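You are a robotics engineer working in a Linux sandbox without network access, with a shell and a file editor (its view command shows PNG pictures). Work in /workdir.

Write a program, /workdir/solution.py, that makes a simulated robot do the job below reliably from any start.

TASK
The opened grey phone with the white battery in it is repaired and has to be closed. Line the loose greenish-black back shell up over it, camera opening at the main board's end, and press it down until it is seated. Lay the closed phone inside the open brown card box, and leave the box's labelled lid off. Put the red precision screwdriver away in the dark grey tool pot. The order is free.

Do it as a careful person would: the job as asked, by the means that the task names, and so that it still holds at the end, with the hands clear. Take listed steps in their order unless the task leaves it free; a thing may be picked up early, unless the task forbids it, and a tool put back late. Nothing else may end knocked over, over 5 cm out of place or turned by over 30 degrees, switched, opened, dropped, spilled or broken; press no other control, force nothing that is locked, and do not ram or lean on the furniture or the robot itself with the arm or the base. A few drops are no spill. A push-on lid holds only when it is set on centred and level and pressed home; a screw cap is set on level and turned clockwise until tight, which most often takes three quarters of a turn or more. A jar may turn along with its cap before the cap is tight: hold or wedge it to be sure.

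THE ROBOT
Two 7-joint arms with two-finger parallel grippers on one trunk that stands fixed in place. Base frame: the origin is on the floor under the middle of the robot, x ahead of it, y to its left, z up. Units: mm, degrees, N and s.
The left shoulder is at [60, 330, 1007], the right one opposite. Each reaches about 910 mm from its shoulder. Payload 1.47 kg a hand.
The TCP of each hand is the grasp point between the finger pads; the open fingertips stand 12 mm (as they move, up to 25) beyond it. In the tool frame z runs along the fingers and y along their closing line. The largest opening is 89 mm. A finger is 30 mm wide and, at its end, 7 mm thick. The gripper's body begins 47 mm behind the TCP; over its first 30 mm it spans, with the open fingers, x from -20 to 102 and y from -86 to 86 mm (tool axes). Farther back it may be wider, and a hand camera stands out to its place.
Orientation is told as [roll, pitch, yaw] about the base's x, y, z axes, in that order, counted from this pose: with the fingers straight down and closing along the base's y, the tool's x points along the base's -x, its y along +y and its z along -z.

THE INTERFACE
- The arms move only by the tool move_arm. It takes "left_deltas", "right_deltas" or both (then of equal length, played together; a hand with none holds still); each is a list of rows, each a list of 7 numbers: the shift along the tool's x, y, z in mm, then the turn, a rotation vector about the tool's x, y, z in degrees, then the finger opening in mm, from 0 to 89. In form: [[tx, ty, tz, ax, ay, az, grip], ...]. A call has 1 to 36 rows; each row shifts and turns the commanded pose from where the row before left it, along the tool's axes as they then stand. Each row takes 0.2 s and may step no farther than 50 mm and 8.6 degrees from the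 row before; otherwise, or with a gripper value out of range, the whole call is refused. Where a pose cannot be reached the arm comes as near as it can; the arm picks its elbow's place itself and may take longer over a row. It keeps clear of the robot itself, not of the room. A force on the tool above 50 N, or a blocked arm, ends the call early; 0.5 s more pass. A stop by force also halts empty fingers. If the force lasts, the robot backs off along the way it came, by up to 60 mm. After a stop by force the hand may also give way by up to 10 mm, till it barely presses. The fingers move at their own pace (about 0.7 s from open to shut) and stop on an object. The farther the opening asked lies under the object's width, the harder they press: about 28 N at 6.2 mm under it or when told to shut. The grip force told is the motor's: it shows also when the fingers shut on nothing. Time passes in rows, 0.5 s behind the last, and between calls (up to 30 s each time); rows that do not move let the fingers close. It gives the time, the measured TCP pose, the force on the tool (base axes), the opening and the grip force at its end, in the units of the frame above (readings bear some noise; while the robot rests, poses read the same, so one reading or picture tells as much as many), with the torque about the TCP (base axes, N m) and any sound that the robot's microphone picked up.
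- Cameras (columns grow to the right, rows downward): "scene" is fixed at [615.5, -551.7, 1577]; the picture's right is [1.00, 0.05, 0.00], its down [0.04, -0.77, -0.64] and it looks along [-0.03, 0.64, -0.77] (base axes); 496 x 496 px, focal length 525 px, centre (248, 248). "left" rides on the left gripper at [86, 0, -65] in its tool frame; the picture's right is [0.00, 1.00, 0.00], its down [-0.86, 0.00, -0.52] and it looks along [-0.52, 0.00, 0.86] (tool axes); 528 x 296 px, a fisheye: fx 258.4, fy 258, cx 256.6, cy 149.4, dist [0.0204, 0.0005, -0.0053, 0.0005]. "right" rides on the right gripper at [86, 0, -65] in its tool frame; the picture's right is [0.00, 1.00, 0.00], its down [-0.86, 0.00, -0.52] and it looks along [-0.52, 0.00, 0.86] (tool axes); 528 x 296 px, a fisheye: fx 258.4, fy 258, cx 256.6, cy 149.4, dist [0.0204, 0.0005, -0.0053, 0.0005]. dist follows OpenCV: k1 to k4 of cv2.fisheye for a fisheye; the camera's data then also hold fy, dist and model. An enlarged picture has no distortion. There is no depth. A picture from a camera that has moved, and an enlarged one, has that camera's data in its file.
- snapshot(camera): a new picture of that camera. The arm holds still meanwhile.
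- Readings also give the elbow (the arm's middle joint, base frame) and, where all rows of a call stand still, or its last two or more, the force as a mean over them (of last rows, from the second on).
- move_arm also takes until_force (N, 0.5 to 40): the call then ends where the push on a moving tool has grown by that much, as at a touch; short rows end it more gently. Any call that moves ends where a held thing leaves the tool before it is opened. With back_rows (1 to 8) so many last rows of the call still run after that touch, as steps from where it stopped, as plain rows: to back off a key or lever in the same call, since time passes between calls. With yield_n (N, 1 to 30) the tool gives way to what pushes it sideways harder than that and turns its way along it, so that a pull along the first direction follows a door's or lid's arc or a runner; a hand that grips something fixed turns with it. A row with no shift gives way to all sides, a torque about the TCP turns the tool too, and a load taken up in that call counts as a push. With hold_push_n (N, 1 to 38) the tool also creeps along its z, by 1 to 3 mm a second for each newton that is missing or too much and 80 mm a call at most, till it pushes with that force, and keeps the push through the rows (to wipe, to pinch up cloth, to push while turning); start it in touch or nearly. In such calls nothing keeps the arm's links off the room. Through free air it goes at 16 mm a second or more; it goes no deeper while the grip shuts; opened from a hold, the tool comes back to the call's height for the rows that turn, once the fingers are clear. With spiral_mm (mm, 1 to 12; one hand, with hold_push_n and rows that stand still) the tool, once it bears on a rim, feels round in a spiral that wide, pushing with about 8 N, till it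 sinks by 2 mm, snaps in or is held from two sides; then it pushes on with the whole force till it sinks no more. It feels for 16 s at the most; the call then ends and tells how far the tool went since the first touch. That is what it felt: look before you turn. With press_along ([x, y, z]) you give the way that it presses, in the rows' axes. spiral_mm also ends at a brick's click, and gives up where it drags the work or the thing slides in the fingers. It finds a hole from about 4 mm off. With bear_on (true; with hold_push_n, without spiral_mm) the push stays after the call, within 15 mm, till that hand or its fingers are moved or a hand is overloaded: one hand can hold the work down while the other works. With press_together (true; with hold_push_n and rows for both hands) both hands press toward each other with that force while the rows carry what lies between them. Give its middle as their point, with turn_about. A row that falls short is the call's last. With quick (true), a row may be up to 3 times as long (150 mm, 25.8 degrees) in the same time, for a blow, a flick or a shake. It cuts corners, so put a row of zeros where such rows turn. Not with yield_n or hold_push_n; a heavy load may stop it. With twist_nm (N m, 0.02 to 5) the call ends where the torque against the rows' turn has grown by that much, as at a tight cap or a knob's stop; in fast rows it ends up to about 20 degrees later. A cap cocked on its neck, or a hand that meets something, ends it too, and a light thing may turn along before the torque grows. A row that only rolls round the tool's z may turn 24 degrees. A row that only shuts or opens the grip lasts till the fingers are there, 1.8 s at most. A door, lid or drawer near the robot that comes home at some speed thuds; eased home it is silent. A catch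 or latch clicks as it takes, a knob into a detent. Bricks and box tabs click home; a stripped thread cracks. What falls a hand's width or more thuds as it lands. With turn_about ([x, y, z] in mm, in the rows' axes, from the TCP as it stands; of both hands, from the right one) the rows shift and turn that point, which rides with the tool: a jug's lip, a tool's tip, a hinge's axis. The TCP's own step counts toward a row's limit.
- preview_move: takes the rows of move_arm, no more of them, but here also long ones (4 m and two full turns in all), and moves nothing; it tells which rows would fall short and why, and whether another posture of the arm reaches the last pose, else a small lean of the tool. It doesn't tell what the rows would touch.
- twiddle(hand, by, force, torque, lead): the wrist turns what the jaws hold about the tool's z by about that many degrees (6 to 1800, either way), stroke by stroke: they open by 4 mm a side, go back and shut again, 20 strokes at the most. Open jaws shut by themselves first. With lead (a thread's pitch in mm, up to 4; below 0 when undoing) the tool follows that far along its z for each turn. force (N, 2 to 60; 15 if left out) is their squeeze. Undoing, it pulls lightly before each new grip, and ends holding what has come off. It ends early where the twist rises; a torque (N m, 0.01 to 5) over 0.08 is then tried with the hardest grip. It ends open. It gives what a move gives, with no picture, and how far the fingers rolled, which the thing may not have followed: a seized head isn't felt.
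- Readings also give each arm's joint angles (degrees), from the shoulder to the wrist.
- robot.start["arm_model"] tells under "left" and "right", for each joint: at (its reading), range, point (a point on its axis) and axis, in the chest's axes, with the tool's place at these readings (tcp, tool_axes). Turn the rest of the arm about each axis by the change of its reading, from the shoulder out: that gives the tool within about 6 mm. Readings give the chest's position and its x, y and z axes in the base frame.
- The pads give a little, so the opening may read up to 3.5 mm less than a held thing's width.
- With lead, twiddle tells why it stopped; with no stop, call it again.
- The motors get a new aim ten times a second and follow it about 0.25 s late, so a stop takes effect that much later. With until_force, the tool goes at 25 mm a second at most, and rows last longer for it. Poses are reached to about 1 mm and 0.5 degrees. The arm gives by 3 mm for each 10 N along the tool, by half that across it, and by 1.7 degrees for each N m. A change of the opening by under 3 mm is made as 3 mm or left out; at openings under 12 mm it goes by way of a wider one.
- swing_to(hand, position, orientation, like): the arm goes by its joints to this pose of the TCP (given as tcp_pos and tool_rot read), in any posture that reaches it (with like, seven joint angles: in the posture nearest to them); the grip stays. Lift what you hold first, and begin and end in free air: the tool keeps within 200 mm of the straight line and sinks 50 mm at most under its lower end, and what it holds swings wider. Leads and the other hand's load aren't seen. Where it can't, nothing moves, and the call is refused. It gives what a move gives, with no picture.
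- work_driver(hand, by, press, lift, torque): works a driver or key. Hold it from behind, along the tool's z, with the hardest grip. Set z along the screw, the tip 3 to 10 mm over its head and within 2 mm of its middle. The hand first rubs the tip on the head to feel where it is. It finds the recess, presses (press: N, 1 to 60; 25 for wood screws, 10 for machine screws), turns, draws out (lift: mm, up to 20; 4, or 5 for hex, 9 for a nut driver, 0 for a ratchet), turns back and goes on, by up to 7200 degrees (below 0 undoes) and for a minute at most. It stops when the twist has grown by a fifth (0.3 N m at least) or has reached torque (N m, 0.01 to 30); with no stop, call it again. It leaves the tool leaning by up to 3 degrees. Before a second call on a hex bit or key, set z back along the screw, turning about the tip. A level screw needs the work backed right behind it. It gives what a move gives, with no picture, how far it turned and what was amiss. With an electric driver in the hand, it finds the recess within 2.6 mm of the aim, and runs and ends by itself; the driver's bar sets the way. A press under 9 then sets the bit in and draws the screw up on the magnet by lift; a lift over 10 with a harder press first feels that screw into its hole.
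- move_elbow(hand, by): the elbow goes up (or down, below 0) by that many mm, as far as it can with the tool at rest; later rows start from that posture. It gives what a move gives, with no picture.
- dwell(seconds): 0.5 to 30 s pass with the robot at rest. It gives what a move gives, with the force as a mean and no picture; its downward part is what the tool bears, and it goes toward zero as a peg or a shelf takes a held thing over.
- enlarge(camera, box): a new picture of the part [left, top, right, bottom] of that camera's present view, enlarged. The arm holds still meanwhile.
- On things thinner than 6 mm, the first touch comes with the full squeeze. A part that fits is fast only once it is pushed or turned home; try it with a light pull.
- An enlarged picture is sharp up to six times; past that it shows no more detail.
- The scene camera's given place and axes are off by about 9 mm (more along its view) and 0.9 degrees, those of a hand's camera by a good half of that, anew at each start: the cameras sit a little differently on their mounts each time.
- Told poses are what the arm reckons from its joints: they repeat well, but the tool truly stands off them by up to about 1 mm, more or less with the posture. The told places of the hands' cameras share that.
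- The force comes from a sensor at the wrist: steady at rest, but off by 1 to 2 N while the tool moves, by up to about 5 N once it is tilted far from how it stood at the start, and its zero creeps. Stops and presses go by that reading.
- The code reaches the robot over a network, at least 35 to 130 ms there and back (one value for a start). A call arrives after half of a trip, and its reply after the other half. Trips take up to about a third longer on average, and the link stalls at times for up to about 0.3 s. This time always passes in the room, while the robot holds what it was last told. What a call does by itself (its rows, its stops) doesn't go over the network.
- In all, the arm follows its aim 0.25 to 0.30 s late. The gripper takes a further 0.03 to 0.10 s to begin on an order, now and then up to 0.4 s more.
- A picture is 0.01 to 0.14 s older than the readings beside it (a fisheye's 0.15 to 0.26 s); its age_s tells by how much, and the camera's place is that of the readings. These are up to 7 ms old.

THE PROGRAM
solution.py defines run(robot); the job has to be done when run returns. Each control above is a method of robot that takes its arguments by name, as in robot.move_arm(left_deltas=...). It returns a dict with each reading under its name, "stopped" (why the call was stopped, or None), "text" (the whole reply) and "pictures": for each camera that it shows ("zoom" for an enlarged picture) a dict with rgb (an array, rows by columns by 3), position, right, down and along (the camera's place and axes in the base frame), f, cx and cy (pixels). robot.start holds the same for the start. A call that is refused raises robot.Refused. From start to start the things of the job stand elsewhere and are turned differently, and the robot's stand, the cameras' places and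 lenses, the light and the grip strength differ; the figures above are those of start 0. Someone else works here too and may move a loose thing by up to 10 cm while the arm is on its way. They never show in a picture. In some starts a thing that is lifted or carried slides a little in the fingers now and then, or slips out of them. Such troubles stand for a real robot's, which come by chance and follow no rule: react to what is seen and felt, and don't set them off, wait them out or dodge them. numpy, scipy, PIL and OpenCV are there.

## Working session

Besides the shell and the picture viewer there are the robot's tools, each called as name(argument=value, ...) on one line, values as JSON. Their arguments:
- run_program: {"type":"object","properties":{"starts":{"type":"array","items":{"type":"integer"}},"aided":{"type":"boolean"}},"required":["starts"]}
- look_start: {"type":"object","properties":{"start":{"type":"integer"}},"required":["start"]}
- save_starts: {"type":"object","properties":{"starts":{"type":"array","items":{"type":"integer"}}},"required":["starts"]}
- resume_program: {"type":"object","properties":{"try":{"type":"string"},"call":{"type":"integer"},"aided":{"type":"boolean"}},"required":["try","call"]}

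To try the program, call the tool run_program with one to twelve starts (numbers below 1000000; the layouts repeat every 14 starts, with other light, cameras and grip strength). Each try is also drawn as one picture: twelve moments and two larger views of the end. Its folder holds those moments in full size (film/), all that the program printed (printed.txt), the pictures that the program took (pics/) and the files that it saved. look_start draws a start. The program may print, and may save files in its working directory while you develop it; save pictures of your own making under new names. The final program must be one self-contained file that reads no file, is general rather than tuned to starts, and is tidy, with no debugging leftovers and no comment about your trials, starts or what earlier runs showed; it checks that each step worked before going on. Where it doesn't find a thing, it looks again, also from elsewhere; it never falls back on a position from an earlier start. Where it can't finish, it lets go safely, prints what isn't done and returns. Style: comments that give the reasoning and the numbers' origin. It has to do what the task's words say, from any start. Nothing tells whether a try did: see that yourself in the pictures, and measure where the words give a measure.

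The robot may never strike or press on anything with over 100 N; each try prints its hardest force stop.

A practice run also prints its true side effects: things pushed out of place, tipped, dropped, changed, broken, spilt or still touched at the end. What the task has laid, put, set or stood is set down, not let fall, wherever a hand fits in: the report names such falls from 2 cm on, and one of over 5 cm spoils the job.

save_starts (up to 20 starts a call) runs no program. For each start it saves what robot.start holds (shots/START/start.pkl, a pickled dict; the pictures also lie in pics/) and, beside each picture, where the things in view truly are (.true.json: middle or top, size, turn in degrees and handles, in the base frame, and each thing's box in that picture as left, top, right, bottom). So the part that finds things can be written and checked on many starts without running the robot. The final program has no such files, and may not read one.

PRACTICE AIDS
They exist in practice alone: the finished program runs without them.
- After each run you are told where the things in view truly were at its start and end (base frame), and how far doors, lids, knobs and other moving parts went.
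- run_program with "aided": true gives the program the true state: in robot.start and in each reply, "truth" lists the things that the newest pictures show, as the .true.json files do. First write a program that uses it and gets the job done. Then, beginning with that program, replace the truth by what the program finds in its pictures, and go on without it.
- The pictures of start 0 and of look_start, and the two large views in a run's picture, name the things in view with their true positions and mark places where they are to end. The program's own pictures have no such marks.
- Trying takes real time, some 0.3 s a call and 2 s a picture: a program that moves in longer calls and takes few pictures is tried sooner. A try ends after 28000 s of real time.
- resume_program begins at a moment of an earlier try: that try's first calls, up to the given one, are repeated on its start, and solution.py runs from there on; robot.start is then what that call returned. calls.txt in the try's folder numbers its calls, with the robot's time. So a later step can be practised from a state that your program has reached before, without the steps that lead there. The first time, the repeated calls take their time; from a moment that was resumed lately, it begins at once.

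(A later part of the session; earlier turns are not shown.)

```bash
cd /workdir && cat parts/1_head.py parts/2_vision.py
```

```text
"""Close the repaired phone, lay it in its box and put the red screwdriver in the pot.

All is in mm, degrees and N, in the robot's base frame. A pose is a 4 x 4 matrix. A
thing's own frame has its origin under its middle, x towards its head (the main board,
the camera opening, the blade) and z up.
"""
import contextlib
import itertools
import operator

import cv2
import numpy as np
from scipy.spatial.transform import Rotation

BENCH = 750.0       # height of the bench top; every grasp feels for it again
first = operator.itemgetter(0)


class Failed(Exception):
    """A step did not work; the text tells what was seen or felt."""


# ---------------------------------------------------------------- poses

def shift(x=0.0, y=0.0, z=0.0):
    pose = np.eye(4)
    pose[:3, 3] = x, y, z
    return pose


def turn(roll=0.0, pitch=0.0, yaw=0.0):
    pose = np.eye(4)
    pose[:3, :3] = Rotation.from_euler("xyz", [roll, pitch, yaw], degrees=True).as_matrix()
    return pose


def standing(x, y, yaw=0.0, z=BENCH):
    return shift(x, y, z) @ turn(yaw=yaw)


def inverse(pose):
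    return np.linalg.inv(pose)


def place(poses, points):
    """Points given in a pose's frame, in the base frame; for one pose or a stack of them."""
    return np.asarray(points, float) @ np.swapaxes(poses[..., :3, :3], -1, -2) + poses[..., None, :3, 3]


def yaw_of(pose):
    return np.degrees(np.arctan2(pose[1, 0], pose[0, 0]))


def slope_of(pose):
    """How far the pose's z leans from the vertical."""
    return np.degrees(np.arccos(np.clip(pose[2, 2], -1, 1)))


def apart(one, other):
    """The distance and the angle between two poses."""
    angle = Rotation.from_matrix(one[:3, :3].T @ other[:3, :3]).magnitude()
    return np.linalg.norm(one[:3, 3] - other[:3, 3]), np.degrees(angle)


def wrapped(angle):
    return (angle + 180) % 360 - 180


def unit(vectors):
    return vectors / np.maximum(np.linalg.norm(vectors, axis=-1, keepdims=True), 1e-9)


def corners(*axes):
    """Every combination of the values given for each axis."""
    return np.array(list(itertools.product(*axes)), float)


def wire_frame(block, spacing):
    """Points along the edges of the block that these corners span."""
    low, high = block.min(0), block.max(0)
    grid = corners(*(np.linspace(a, b, 2 + int((b - a) / spacing)) for a, b in zip(low, high)))
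    return grid[((grid == low) | (grid == high)).sum(1) >= 2]


def fingertip(opening):
    """How far the fingertips stand beyond the TCP. The fingers ride on links 55 mm long,
    which gives the told 12 mm when open and 25 mm when shut."""
    return np.sqrt(55 ** 2 - (opening / 2 - 9) ** 2) - 30




# ---------------------------------------------------------------- what things look like

def soft(value, limit, width):
    """A step from 0 to 1 round the limit (downward if the width is below 0)."""
    return 0.5 + 0.5 * np.tanh((value - limit) / width)


def colour_match(name, log_rgb):
    """How well pixels suit a colour, from 0 to 1. Differences of logarithms don't change
    with shade or exposure; the limits leave about 0.2 for a camera's colour cast."""
    red, green, blue = np.moveaxis(log_rgb, -1, 0)
    light = (red + green + blue) / 3
    tint = np.maximum(abs(red - blue), abs(red - green))
    if name == "black":
        return soft(light, 4.4, -0.3) * soft(tint, 0.45, -0.1)
    if name == "grey":
        return soft(light, 4.7, -0.3) * soft(tint, 0.4, -0.1)
    if name == "white":
        return soft(light, 4.5, 0.3) * soft(tint, 0.35, -0.1)
    if name == "card":
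        return soft(green - blue, 0.22, 0.1) * soft(red - green, 0.12, 0.1) * soft(red - blue, 1.3, -0.2)
    if name == "red":
        return soft(red - green, 0.65, 0.2) * soft(green - blue, 0.35, -0.15)
    if name == "purple":
        return soft((red + blue) / 2 - green, 0.13, 0.08) * soft(blue - green, 0.1, 0.1)
    if name == "blue":
        return soft(blue - red, 0.7, 0.2) * soft(blue - green, 0.1, 0.1)
    return soft(green - red, 0.35, 0.15) * soft(green - blue, 0.1, 0.1)     # green


def edge(start, end, outward, lighter=0, spacing=4.0):
    """Points on a straight edge, as rows of place, direction, outward side and which side
    is lighter (1 the outer, -1 the inner, 0 either)."""
    start, end = np.array(start, float), np.array(end, float)
    count = max(2, round(np.linalg.norm(end - start) / spacing))
    rest = [*unit(end - start), *outward, lighter]
    return np.array([[*point, *rest] for point in np.linspace(start, end, count)])


def outline(length, width, radius, z, lighter=0, middle=(0, 0), spacing=4.0):
    """The same for a level rectangle with round corners."""
    half_x, half_y = length / 2 - radius, width / 2 - radius
    rim = [(np.array([sx * half_x, sy * half_y]), np.array([sx * np.cos(a), sy * np.sin(a)]))
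           for sx, sy in itertools.product((-1, 1), repeat=2)
           for a in np.linspace(0, np.pi / 2, 2 + round(radius * 1.6 / spacing))[1:-1]]
    for side in (-1, 1):
        rim += [(np.array([x, side * half_y]), np.array([0, side]))
                for x in np.linspace(-half_x, half_x, 1 + round(2 * half_x / spacing))]
        rim += [(np.array([side * half_x, y]), np.array([side, 0]))
                for y in np.linspace(-half_y, half_y, 1 + round(2 * half_y / spacing))]
    return np.array([[*(middle + hub + radius * out), z, -out[1], out[0], 0, *out, 0, lighter]
                     for hub, out in rim])


class Kind:
    """A kind of thing: its size, its edges, and patches (colour, x range, y range) on the
    level at which it shows from above. It looks the same again after so many turns (degrees)."""

    def __init__(self, name, size, level, edges, patches, turns=360):
        self.name, self.size, self.level, self.turns = name, np.array(size, float), level, turns
        self.edges = np.vstack(edges)
        self.patches = [(colour, corners(np.linspace(*xs, 9), np.linspace(*ys, 5), [level]))
                        for colour, xs, ys in patches]
        self.hull = corners([-size[0] / 2, size[0] / 2], [-size[1] / 2, size[1] / 2], [0, size[2]])


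# The figures are the things' own, measured in rectified close-ups.
PHONE = Kind("opened phone", (151, 72, 6), 6, [
    outline(149, 71.8, 9.5, 5),
    edge((-51.5, -28, 6), (-51.5, 16, 6), (-1, 0, 0), -1),      # the battery's label
    edge((21.2, -16, 6), (21.2, 16, 6), (1, 0, 0), -1),
    edge((-49, -31.1, 6), (18, -31.1, 6), (0, -1, 0), -1),
    edge((-49, 18.8, 6), (18, 18.8, 6), (0, 1, 0), -1)],        # its purple stripe
    [("purple", (-48, 18), (22, 28)), ("white", (-46, 6), (-28, 14))])
SHELL = Kind("back shell", (156, 77, 7), 5.5, [outline(152, 73.8, 10.5, 5.5, 1)],
             [("black", (-68, 68), (-30, 30))], turns=180)
CLOSED = Kind("closed phone", (156, 77, 9), 7.5, [outline(152, 73.8, 10.5, 7.5, 1)],
              [("black", (-68, 68), (-30, 30))], turns=180)
# The bright ring round the shell's camera opening (1 mm wide) tells its two ends apart.
RING = outline(12, 23, 6, 1.3, middle=(63.2, 16.9), spacing=2)
BOX = Kind("box", (185, 100, 34), 34, [outline(185, 100, 1, 34, spacing=5)],
           # Card in the middle too: the lid is of the same size but has a white label there.
           [("card", (-85, 85), (-43, 43)), ("card", (-40, 40), (-18, 18))], turns=180)
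DRIVER = Kind("screwdriver", (102, 10, 10), 4.5, [
    *[edge((-42, side * 3.3, 5), (10, side * 3.5, 4), (0, side, 0), spacing=3) for side in (-1, 1)],
    *[edge((20, side, 3), (46, side, 2), (0, side, 0), spacing=4) for side in (-1, 1)],
    *[edge((-49, side * 4.9, 5.3), (-45, side * 4.9, 5.3), (0, side, 0), 1, 1) for side in (-1, 1)],
    edge((-51, -3, 5.3), (-51, 3, 5.3), (-1, 0, 0), 1, 1),
    edge((-43, -2, 6.5), (-43, 2, 6.5), (-1, 0, 0), spacing=1)],
    [("red", (-38, -14), (-1.5, 1.5)), ("red", (-14, 10), (-1.5, 1.5))])
HANDLE_MIDDLE = -13.5       # the red handle runs from -43 to 16, behind it is a black cap
POT = Kind("pot", (70, 70, 80), 80,
           [outline(69, 69, 34.5, 80, spacing=3), outline(63, 63, 31.5, 80, 1, spacing=3)],
           [("grey", (-20, 20), (-20, 20))], turns=0)
BOTTLE_RADIUS, BOTTLE_HEIGHT = 43.0, 318.0


def finger_edges(opening):
    """The fingers' outline as their own camera sees it, in the tool frame."""
    tip, half, parts = fingertip(opening), opening / 2, []
    for side in (-1, 1):
        inner, outer = side * half, side * (half + 7.1)
        parts += [edge((-10, inner, tip), (10, inner, tip), (0, 0, 1), 1, 1.7),
                  edge((-15, inner, tip - 30), (-15, inner, tip - 5), (-1, 0, 0), 1, 2),
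                  edge((15, outer, tip - 12), (15, outer, tip - 4), (0, side, 0), 1, 1.3),
                  edge((14.6, side * (half + 3), tip - 0.4), (14.6, side * (half + 6), tip - 0.4),
                       (0.7, 0, 0.7), 1, 0.8)]
    return np.vstack(parts)


def finger_blocks(opening):
    """Blocks that enclose each finger's plate and the bar behind it (tool frame)."""
    tip, half = fingertip(opening), opening / 2
    return [corners([-wide, wide], [side * half, side * (half + thick)], [tip - 44, tip - short])
            for side in (-1, 1) for wide, thick, short in ((15, 7.5, 0), (8, 14, 8))]


def body_blocks(opening):
    """The same for the gripper's body, whose corners are cut off, and for its links, which
    span 58 mm a side when shut and 86 mm when open."""
    links = [corners([-16, 16], [side * max(opening / 2 - 22, 4), side * (58 + 0.32 * opening)],
                     [-68, fingertip(opening) - 42]) for side in (-1, 1)]
    return [corners([-38, 38], [-32, 32], [-140, -47]), corners([-23, 23], [-53, 53], [-140, -47]), *links]


CAMERA_BLOCK = corners([60, 102], [-20, 20], [-100, -55])


# ---------------------------------------------------------------- finding them in pictures

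class View:
    """An enlarged picture (it has no distortion) and the pose of its camera."""

    def __init__(self, picture, camera):
        self.camera, self.focal = camera, picture["f"]
        self.centre = np.array([picture["cx"], picture["cy"]]) - 0.5
        # The 12 grey levels added keep the grain of dark parts from passing for edges.
        self.log = cv2.GaussianBlur(np.log(picture["rgb"].astype(np.float32) + 12), (0, 0), 0.7)
        self.clear = np.zeros(self.log.shape[:2], np.float32)
        self.clear[3:-3, 3:-3] = 1

    def project(self, points):
        local = (points - self.camera[:3, 3]) @ self.camera[:3, :3]
        return self.centre + self.focal * local[..., :2] / np.maximum(local[..., 2:], 3)

    def grain(self, point):
        """The size of a pixel at this point."""
        return max((point - self.camera[:3, 3]) @ self.camera[:3, 2], 3) / self.focal

    def hide(self, points):
        """Leave out what lies behind a convex body."""
        hull = cv2.convexHull(np.clip(self.project(points), -2e4, 2e4).round().astype(np.int32))
        cv2.fillConvexPoly(self.clear, hull, 0)
        cv2.polylines(self.clear, [hull], True, 0, 5)

    @staticmethod
    def read(image, pixels):
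        grid = np.clip(pixels, -1e4, 1e4).astype(np.float32).reshape(len(pixels), -1, 2)
        values = cv2.remap(image, grid, None, cv2.INTER_LINEAR, borderMode=cv2.BORDER_REPLICATE)
        return values.reshape(pixels.shape[:-1] + image.shape[2:])

    def shows(self, points):
        return self.read(self.clear, self.project(points)) > 0.99

    def colour_at(self, colour, points):
        """The match with a colour at each point; 0 where the point is hidden."""
        pixels = self.project(points)
        return colour_match(colour, self.read(self.log, pixels)) * self.read(self.clear, pixels)

    def nearby_edges(self, edges, pose, reach):
        """Search across each edge point for the picture's own edge, up to reach (pixels).
        Gives the pixels found, the search directions and their contrast, from 0 to 1."""
        points = place(pose, edges[:, :3])
        pixels = self.project(points)
        along = unit(self.project(points + edges[:, 3:6] @ pose[:3, :3].T) - pixels)
        across = along[:, ::-1] * [-1, 1]
        outward = self.project(points + edges[:, 6:9] @ pose[:3, :3].T) - pixels
        across *= np.where((across * outward).sum(1) < 0, -1, 1)[:, None]
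        steps = np.arange(-reach - 1, reach + 1.1, 0.5)
        lines = pixels[:, None] + steps[:, None] * across[:, None]
        profile = np.mean([self.read(self.log, lines + k * along[:, None]) for k in (-2, 0, 2)], axis=0)
        slope = np.gradient(profile, 0.5, axis=1)
        lighter = edges[:, 9:10]
        rise = np.where(lighter == 0, np.sqrt((slope ** 2).mean(2)), lighter * slope.mean(2))
        rise = rise * (self.read(self.clear, lines) > 0.99)
        # Of two edges the nearer one wins, unless the other is clearly stronger.
        peak = (rise[:, 1:-1] >= rise[:, :-2]) & (rise[:, 1:-1] > rise[:, 2:])
        merit = np.sqrt(np.maximum(rise[:, 1:-1], 0)) * peak * np.exp(-0.5 * (steps[1:-1] / reach) ** 2)
        rows, best = np.arange(len(edges)), merit.argmax(1) + 1
        before, top, after = rise[rows, best - 1], rise[rows, best], rise[rows, best + 1]
        offset = steps[best] + 0.25 * np.clip((before - after) / np.minimum(before - 2 * top + after, -1e-6), -1, 1)
        contrast = soft(top, 0.035, 0.02) * (merit.max(1) > 0) * self.shows(points)
        return pixels + offset[:, None] * across, across, contrast

    def fit(self, edges, start, freedom, reach, least=0.3):
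        """Move a pose till its edges lie on the picture's. freedom tells how far it may well
        be off (x, y, z, roll, pitch, yaw in its own frame; 0 is fixed), reach how far to
        search (mm). Gives the share of its visible edge points that agree, and the pose."""
        freedom = np.array(freedom, float)
        free = np.flatnonzero(freedom)

        def posed(values):
            change = np.zeros(6)
            change[free] = values * freedom[free]
            return start @ shift(*change[:3]) @ turn(*change[3:])

        def misses(values):
            return ((self.project(place(posed(values), edges[:, :3])) - found) * across).sum(1)

        values = np.zeros(len(free))
        widest = np.clip(reach / self.grain(start[:3, 3]), 2, 40)
        for pixels in np.geomspace(widest, 2, 5):
            found, across, contrast = self.nearby_edges(edges, posed(values), pixels)
            miss = misses(values)
            slopes = np.array([misses(values + 0.01 * axis) - miss for axis in np.eye(len(free))]).T / 0.01
            step = np.zeros(len(free))
            for _ in range(4):
                # Least squares that give stray points little say. Neighbouring points share
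                # their errors, so each counts as good to 2 pixels only.
                weight = contrast / (1 + ((miss + slopes @ step) / (pixels / 3)) ** 2) / 2 ** 2
                step = -np.linalg.solve(slopes.T * weight @ slopes + np.eye(len(free)),
                                        slopes.T @ (weight * miss) + values)
            values = values + step
        tolerance = np.hypot(1, 0.35 / self.grain(start[:3, 3]))    # a pixel, and the figures' own error
        agreeing = contrast * np.exp(-0.5 * (misses(values) / tolerance) ** 2)
        visible = self.shows(place(posed(values), edges[:, :3]))
        # Long sides tell nothing of where the ends are, so the edges across x count as much as
        # the rest. Where less than the least share shows, the points left can't score well.
        ends = edges[:, 6] ** 2
        shares = [agreeing @ part / max(visible @ part, least * part.sum()) for part in (ends, 1 - ends)]
        return np.mean(shares), posed(values)

    def colours_suit(self, kind, pose):
        """The poorest match among the kind's visible patches; 1 if all are hidden."""
        matches = [1.0]
        for colour, points in kind.patches:
            points = place(pose, points)
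            points = points[self.shows(points)]
            if len(points) >= 8:
                matches.append(self.colour_at(colour, points).mean())
        return min(matches)

    def candidates(self, kind, middle, radius, count=8):
        """The likeliest poses of a kind within radius of middle: its edges and patches are
        correlated, at every turn, with the picture as rectified to their level."""
        cell = 1.5 if kind in (DRIVER, POT) else 2.2
        rim = int(np.hypot(*kind.size[:2]) / 2 / cell) + 2
        span = np.arange(-int(radius / cell) - rim, int(radius / cell) + rim + 1) * cell
        xs, ys = np.meshgrid(middle[0] + span, middle[1] + span, indexing="ij")
        pixels = self.project(np.dstack([xs, ys, np.full_like(xs, BENCH + kind.level)]))
        blur = 0.4 * cell / self.grain(np.array([*middle, BENCH]))
        flat, clear = self.read(cv2.GaussianBlur(self.log, (0, 0), min(blur, 4)), pixels), self.read(self.clear, pixels)
        # Edge directions as doubled angles, so that light-to-dark and dark-to-light agree.
        dx, dy = np.gradient(flat, axis=(0, 1))
        xx, yy, xy = (cv2.GaussianBlur(m.mean(2), (0, 0), 1.0) for m in (dx * dx, dy * dy, dx * dy))
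        layers = [(xx - yy) / (xx + yy + 0.03 ** 2), 2 * xy / (xx + yy + 0.03 ** 2)]
        layers += [colour_match(colour, flat) for colour, _ in kind.patches]
        layers = (np.dstack(layers) * clear[..., None]).astype(np.float32)
        best = np.full((len(span) - 2 * rim,) * 2, -np.inf)
        best_yaw = np.zeros_like(best)
        for yaw in np.arange(0, max(kind.turns, 1), 4):
            pose, stamp = turn(yaw=yaw), np.zeros((2 * rim + 1, 2 * rim + 1, layers.shape[2]), np.float32)
            nx, ny, _ = place(pose, kind.edges[:, 6:9]).T
            marks = [(kind.edges[:, :3], nx * nx - ny * ny), (kind.edges[:, :3], 2 * nx * ny)]
            marks += [(points, 0.5 / len(kind.patches)) for _, points in kind.patches]
            for layer, (points, value) in enumerate(marks):
                cells = (place(pose, points)[:, :2] / cell).round().astype(int) + rim
                np.add.at(stamp[..., layer], tuple(cells.T), value / len(points))
            score = cv2.matchTemplate(layers, stamp, cv2.TM_CCORR)
            best_yaw[score > best] = yaw
            best = np.maximum(best, score)
        poses = []
        for _ in range(count):
            i, j = np.unravel_index(best.argmax(), best.shape)
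            poses.append(standing(xs[i + rim, 0], ys[0, j + rim], best_yaw[i, j]))
            gap = int(12 / cell)
            best[max(i - gap, 0):i + gap + 1, max(j - gap, 0):j + gap + 1] = -np.inf
        return poses

    def ring_contrast(self, kind, pose):
        """How much lighter the ring's line is than the shell to both sides of it."""
        best = 0.0
        for dx, dy in itertools.product((-1.4, -0.7, 0, 0.7, 1.4), repeat=2):
            rings = [place(pose, RING[:, :3] + [dx, dy, kind.level] + k * RING[:, 6:9]) for k in (-2, 0, 2)]
            shown = self.shows(rings[1])
            if shown.mean() > 0.5:
                inner, line, outer = (self.read(self.log, self.project(ring[shown])).mean(1) for ring in rings)
                best = max(best, np.median(line - np.maximum(inner, outer)))
        return best

    def judge(self, kind, guess, least=0.3):
        """Fit a kind from a guess at its pose. Gives a score, from 0 to 1, and the pose."""
        # Height is free too: it takes up the camera's error, and a thing may lie on another.
        freedom = (5, 5, 2, 0, 0, 4 if kind.turns else 0)
        fits = [self.fit(kind.edges, guess, freedom, 4, least)]
        if kind is DRIVER:      # its red handle fits either way round; the cap and blade don't
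            back = fits[0][1] @ shift(HANDLE_MIDDLE) @ turn(yaw=180) @ shift(-HANDLE_MIDDLE)
            fits.append(self.fit(kind.edges, back, freedom, 3, least))
        score, pose = max(((support * soft(self.colours_suit(kind, pose), 0.25, 0.12), pose)
                           for support, pose in fits), key=first)
        if kind in (SHELL, CLOSED):
            if self.ring_contrast(kind, pose @ turn(yaw=180)) > self.ring_contrast(kind, pose) + 0.03:
                pose = pose @ turn(yaw=180)
        return score, pose

    def find(self, kind, middle, radius, least=0.3):
        """The best score and pose of a kind within radius of middle."""
        return max((self.judge(kind, guess, least) for guess in self.candidates(kind, middle, radius)), key=first)

    def bottle(self):
        """Where the water bottle stands, by its label: a green band 164 to 176 mm up and a
        blue one above it. None if it doesn't show."""
        def match(middles):
            facing = np.arctan2(*(self.camera[:2, 3] - middles).T[::-1])
            angles = facing[:, None] + np.radians(np.linspace(-75, 75, 15))
            rings = middles[:, None] + BOTTLE_RADIUS * np.dstack([np.cos(angles), np.sin(angles)])
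            green, blue = (self.colour_at(colour, np.hstack([np.insert(rings, 2, BENCH + z, axis=2) for z in heights]))
                           for colour, heights in (("green", (166, 170, 174)), ("blue", (179, 191, 204))))
            return np.sqrt(green.mean(1) * blue.mean(1))

        middle = self.camera[:2, 3]
        for radius, step in ((450, 6), (12, 1)):
            span = np.arange(-radius, radius + 1, step)
            middles = middle + corners(span, span, [0])[:, :2]
            scores = match(middles)
            middle = middles[scores >= 0.95 * scores.max()].mean(0)
        return middle if scores.max() > 0.4 else None
```

```bash
cd /workdir && cat parts/3_arm.py
```

```text
# ---------------------------------------------------------------- the room and the arms

OPEN = 89.0
DOWN = turn(roll=180)       # fingers straight down, the camera on the +x side
NADIR = 31.0                # at this tilt of the tool its camera looks straight down
HOVER = 45.0                # this far over a grasp, the fingertips clear the box's rim
AMPLE = 15.0                # room to spare that covers the errors of sight and of the arm's path


def tool_pose(x, y, z, roll, tilt, heading):
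    """The camera is on the heading's side; a tilt above 0 leans the fingers that way too."""
    return shift(x, y, z) @ turn(roll, -tilt, heading) @ DOWN


def corner_at(x, tilt, heading, opening):
    """The tool's pose that sets the lowest corner of the fingers (30 mm wide) at (x, 0, 0)."""
    return tool_pose(x, 0, 0, 0, tilt, heading) @ shift(15 * np.sign(tilt), 0, -fingertip(opening))


class Room:
    """Where things were last seen, and how far points are from them."""

    def __init__(self):
        self.seen, self.bottle = {}, None

    def clearance(self, points, ignore=()):
        """The least gap of each set of points (sets, points, 3) to any thing."""
        gaps = [np.full(points.shape[:2], 1e3)]
        if self.bottle is not None:
            aside = np.linalg.norm(points[..., :2] - self.bottle, axis=-1) - BOTTLE_RADIUS
            gaps.append(np.maximum(aside, points[..., 2] - BENCH - BOTTLE_HEIGHT))
        if POT in self.seen:
            # A shelf stands behind the work, so the hand stays within 45 mm beyond the pot's
            # middle, or 130 mm beyond another thing's (half its length, and the camera).
            ends = [pose[0, 3] + (45 if kind is POT else 130) for kind, pose in self.seen.items()]
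            gaps.append(max(ends) - points[..., 0])
        for kind, pose in self.seen.items():
            if kind in ignore:
                continue
            x, y, z = np.moveaxis(place(inverse(pose), points), -1, 0)
            if kind is POT:     # a tube, with a wall 3.5 mm thick
                aside = abs(np.hypot(x, y) - 33.25) - 1.75
            else:
                aside = np.maximum(abs(x) - kind.size[0] / 2, abs(y) - kind.size[1] / 2)
            gap = np.maximum(aside, z - kind.size[2])
            # Flat things are better avoided but bar no way: the hand comes down by touch.
            gaps.append(gap if kind in (BOX, POT) else np.maximum(gap, 3))
        return np.min(gaps, axis=(0, 2))


class Arm:
    """One arm: its readings, its moves and its camera."""

    def __init__(self, robot, name, room):
        self.robot, self.name, self.room = robot, name, room
        self.side = 1 if name == "left" else -1
        self.shoulder = np.add(robot.start["chest position"], robot.start["arm_model"][name]["point"][0])
        self.grip = OPEN
        self.load, self.hold = None, None       # the kind that it holds, and its pose in the tool frame
        self.read(robot.start)
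        self.free_height = self.pose[2, 3]      # where its last way through free air ended
        self.lens = robot.start["pictures"][name]
        camera = np.eye(4)
        camera[:3] = np.transpose([self.lens[key] for key in ("right", "down", "along", "position")])
        self.mount, self.calibrated = inverse(self.pose) @ camera, False

    def read(self, reply):
        position, angles, force, self.opening = (
            reply[f"{self.name}_{key}"] for key in ("tcp_pos", "tool_rot", "force", "width"))
        self.pose = shift(*position) @ turn(*angles) @ turn(pitch=180)
        self.force = np.array(reply.get(f"{self.name}_mean force", force), float)

    def load_corners(self):
        return place(self.pose @ self.hold, self.load.hull)

    # ------------------------------------------------ where it can go

    def margins(self, poses, opening, working_at=(), loaded=False):
        """The room (mm, AMPLE at most) that each tool pose leaves to the arm's limits and to
        things. The fingers and their load may come close to what they are working at."""
        poses = np.reshape(poses, (-1, 4, 4))
        # From the arm's model: the last joint lies 247 mm behind the TCP, the wrist 76 mm
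        # beside it, and that 649 mm from the shoulder at most.
        along = poses[:, :3, 2]
        last_joint = poses[:, :3, 3] - 247 * along
        line = last_joint - self.shoulder
        outward = unit(line - (line * along).sum(1, keepdims=True) * along)
        wrist = last_joint - 76 * outward
        reach = 649 - 8 - np.linalg.norm(wrist - self.shoulder, axis=1)
        # The last joint ends at 175 degrees; the elbow's place may add 15 to this estimate.
        roll = 160 - np.degrees(np.arccos(np.clip((outward * poses[:, :3, 0]).sum(1), -1, 1)))
        links = np.stack([last_joint + 80 * along, last_joint + 40 * along, last_joint,
                          *(wrist + share * (self.shoulder - wrist) for share in (0, 0.08, 0.16, 0.24))], axis=1)
        body = place(poses, np.vstack([wire_frame(block, 20) for block in [*body_blocks(opening), CAMERA_BLOCK]]))
        fingers = [wire_frame(block, 8) for block in finger_blocks(opening)]
        if loaded:
            fingers.append(place(self.hold, wire_frame(self.load.hull, 15)))
        return np.min([
            np.full(len(poses), AMPLE), reach / 2, roll,
            self.room.clearance(links) - 55,                    # the links' radius
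            self.room.clearance(body),
            body[..., 2].min(1) - BENCH - 18,                   # odds and ends lie up to 18 mm high
            self.room.clearance(place(poses, np.vstack(fingers)), working_at)], axis=0)

    def figures(self, pose):
        """A pose as tool_pose takes it. The heading is counted on from the direction of the
        arm, so that going from one to another never turns the wrist past its end."""
        roll, pitch, yaw = Rotation.from_matrix((pose @ DOWN)[:3, :3]).as_euler("xyz", degrees=True)
        radial = self.radial(pose)
        return np.array([*pose[:3, 3], roll, -pitch, radial + wrapped(yaw - radial)])

    def radial(self, pose):
        x, y, _ = pose[:3, 3] - self.shoulder
        return np.degrees(np.arctan2(y, x))

    def path(self, stations, stride=None):
        """Poses from the present one through the stations, a row's step apart."""
        stride = stride or (25 if self.load else 40)
        figures, poses = [self.figures(pose) for pose in [self.pose, *stations]], []
        for start, end in zip(figures, figures[1:]):
            count = int(np.ceil(max(np.linalg.norm((end - start)[:3]) / stride, abs(end - start)[3:].sum() / 8)))
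            poses += [tool_pose(*between) for between in np.linspace(start, end, count + 1)[1:]]
        return poses

    def route(self, goal):
        """A clear way to a pose in free air: straight, else higher, else drawn back too."""
        def margins(poses):
            return self.margins(poses, self.grip, [self.load], loaded=bool(self.load))

        wanted, routes = min(10, *margins([self.pose, goal])) - 1, []
        for back, rise in itertools.product((0, 100, 200), (None, 0, 30, 70, 130, 220)):
            ends = [self.pose, goal]
            if rise is not None:
                ends = [shift(z=max(self.pose[2, 3], goal[2, 3]) + rise - pose[2, 3]) @ pose for pose in ends]
            drawn = [shift(*-back * unit(pose[:2, 2] + 0.2 * unit((pose[:3, 3] - self.shoulder)[:2]))) @ pose
                     for pose in ends]
            if apart(*ends)[1] > 90:
                # A wide turn is made with the fingers down. Swung round while they point along
                # the forearm, the wrist would roll over and lose much of its reach.
                middle = shift(*(drawn[0] + drawn[1])[:3, 3] / 2)
                if max(slope_of(pose @ DOWN) for pose in ends) > 40:
                    drawn.insert(1, middle @ tool_pose(0, 0, 0, 0, 15, self.radial(middle)))
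            poses = self.path([ends[0], *drawn, ends[1], goal]) or [goal]
            routes.append((margins(poses).min(), poses))
            if routes[-1][0] >= wanted:
                break
        margin, poses = max(routes, key=first)
        if margin < min(wanted, 0):
            raise Failed(f"the {self.name} hand has no clear way")
        return poses

    # ------------------------------------------------ moving

    def play(self, poses, rests=2, **options):
        """Run through poses. Rows count from the measured pose, so errors never add up."""
        rows = []
        for before, after in zip([self.pose, *poses], poses):
            step = inverse(before) @ after
            rows.append([*step[:3, 3], *Rotation.from_matrix(step[:3, :3]).as_rotvec(degrees=True), self.grip])
        rows += [[0, 0, 0, 0, 0, 0, self.grip]] * rests
        for start in range(0, len(rows), 36):
            deltas = {f"{self.name}_deltas": np.round(rows[start:start + 36], 3).tolist()}
            reply = self.robot.move_arm(**deltas, **options)
            self.read(reply)
            stopped = reply["stopped"] or ""
            if self.load and (self.opening < self.grip + 2 or "left the tool" in stopped):
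                lost, self.load = self.load, None
                del self.room.seen[lost]
                raise Failed(f"the {lost.name} has left the fingers")
            if "as much as was asked" in stopped:       # the touch that until_force waits for
                break
            if stopped:
                raise Failed(stopped)
        return reply

    def follow(self, poses):
        self.play(poses)
        if poses and np.greater(apart(self.pose, poses[-1]), (12, 4)).any():
            raise Failed(f"the {self.name} arm fell short")

    def go(self, goal, stride=None):
        self.follow(self.path([goal], stride))

    def travel(self, goal):
        self.follow(self.route(goal))
        self.free_height = goal[2, 3]

    def withdraw(self):
        """Straight up again to the height from which it came down."""
        self.go(shift(z=max(self.free_height - self.pose[2, 3], 0)) @ self.pose, 15)

    def touch_down(self, goal, beyond=8):
        """Come down on a pose, and a little beyond, till something is touched. Gives the height
        over the pose at which it stopped. The last 10 mm go slowly, as a stop takes 0.25 s;
        3 N lies above the 1 to 2 N by which the sensor is off in motion."""
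        for height, stride in ((10, 3.5), (-beyond, 1.5)):
            if self.play(self.path([shift(z=height) @ goal], stride), 0, until_force=3)["stopped"]:
                break
        return self.pose[2, 3] - goal[2, 3]

        self.grip = opening
        self.play([], 5)

    def release(self, opening):
        self.load = None
        self.set_grip(opening)

    # ------------------------------------------------ looking

    def picture(self, box):
        zoom = self.robot.enlarge(camera=self.name, box=[int(side) for side in box])["pictures"]["zoom"]
        return View(zoom, self.pose @ self.mount)

    def look(self, points):
        """An enlarged picture round these points, with the hand's own parts left out."""
        local = unit(place(inverse(self.pose @ self.mount), points))
        slopes = local[:, :2] / np.maximum(local[:, 2:], 0.45)      # an enlargement ends at 65 degrees
        # A fisheye's radius grows with the angle; its distortion adds under 3 per cent.
        focal, size = self.lens["f"], np.array(self.lens["rgb"].shape[1::-1])
        limit = np.tan(size / 2 / focal)
        inside = np.clip(slopes, -0.8 * limit, 0.8 * limit)
        middle = (inside.min(0) + inside.max(0)) / 2
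        # An enlargement is square, so a box that is cut short by the picture's edge still does.
        half = np.minimum(max(abs(slopes - middle).max(), 0.1), limit - abs(middle) * [0, 1])
        box = [self.lens["cx"], self.lens["cy"]] + focal * np.arctan([middle - half, middle + half])
        view = self.picture(np.clip(box, 0, size).ravel())
        for block in finger_blocks(self.opening) + body_blocks(self.opening):
            view.hide(place(self.pose, block))
        return view

    def calibrate(self):
        """The camera sits some mm off its told place; its own open fingers show by how much."""
        view, edges = self.picture([110, 250, 410, 290]), finger_edges(self.opening)
        freedom = (8, 8, 8, 0, 0, 0)
        _, pose = max((view.fit(edges, self.pose @ shift(*offset), freedom, 5)
                       for offset in corners(*[(-7, 0, 7)] * 3)), key=first)
        support, pose = view.fit(edges, pose, freedom, 1)
        if support > 0.6:
            self.mount, self.calibrated = inverse(pose) @ self.pose @ self.mount, True
```

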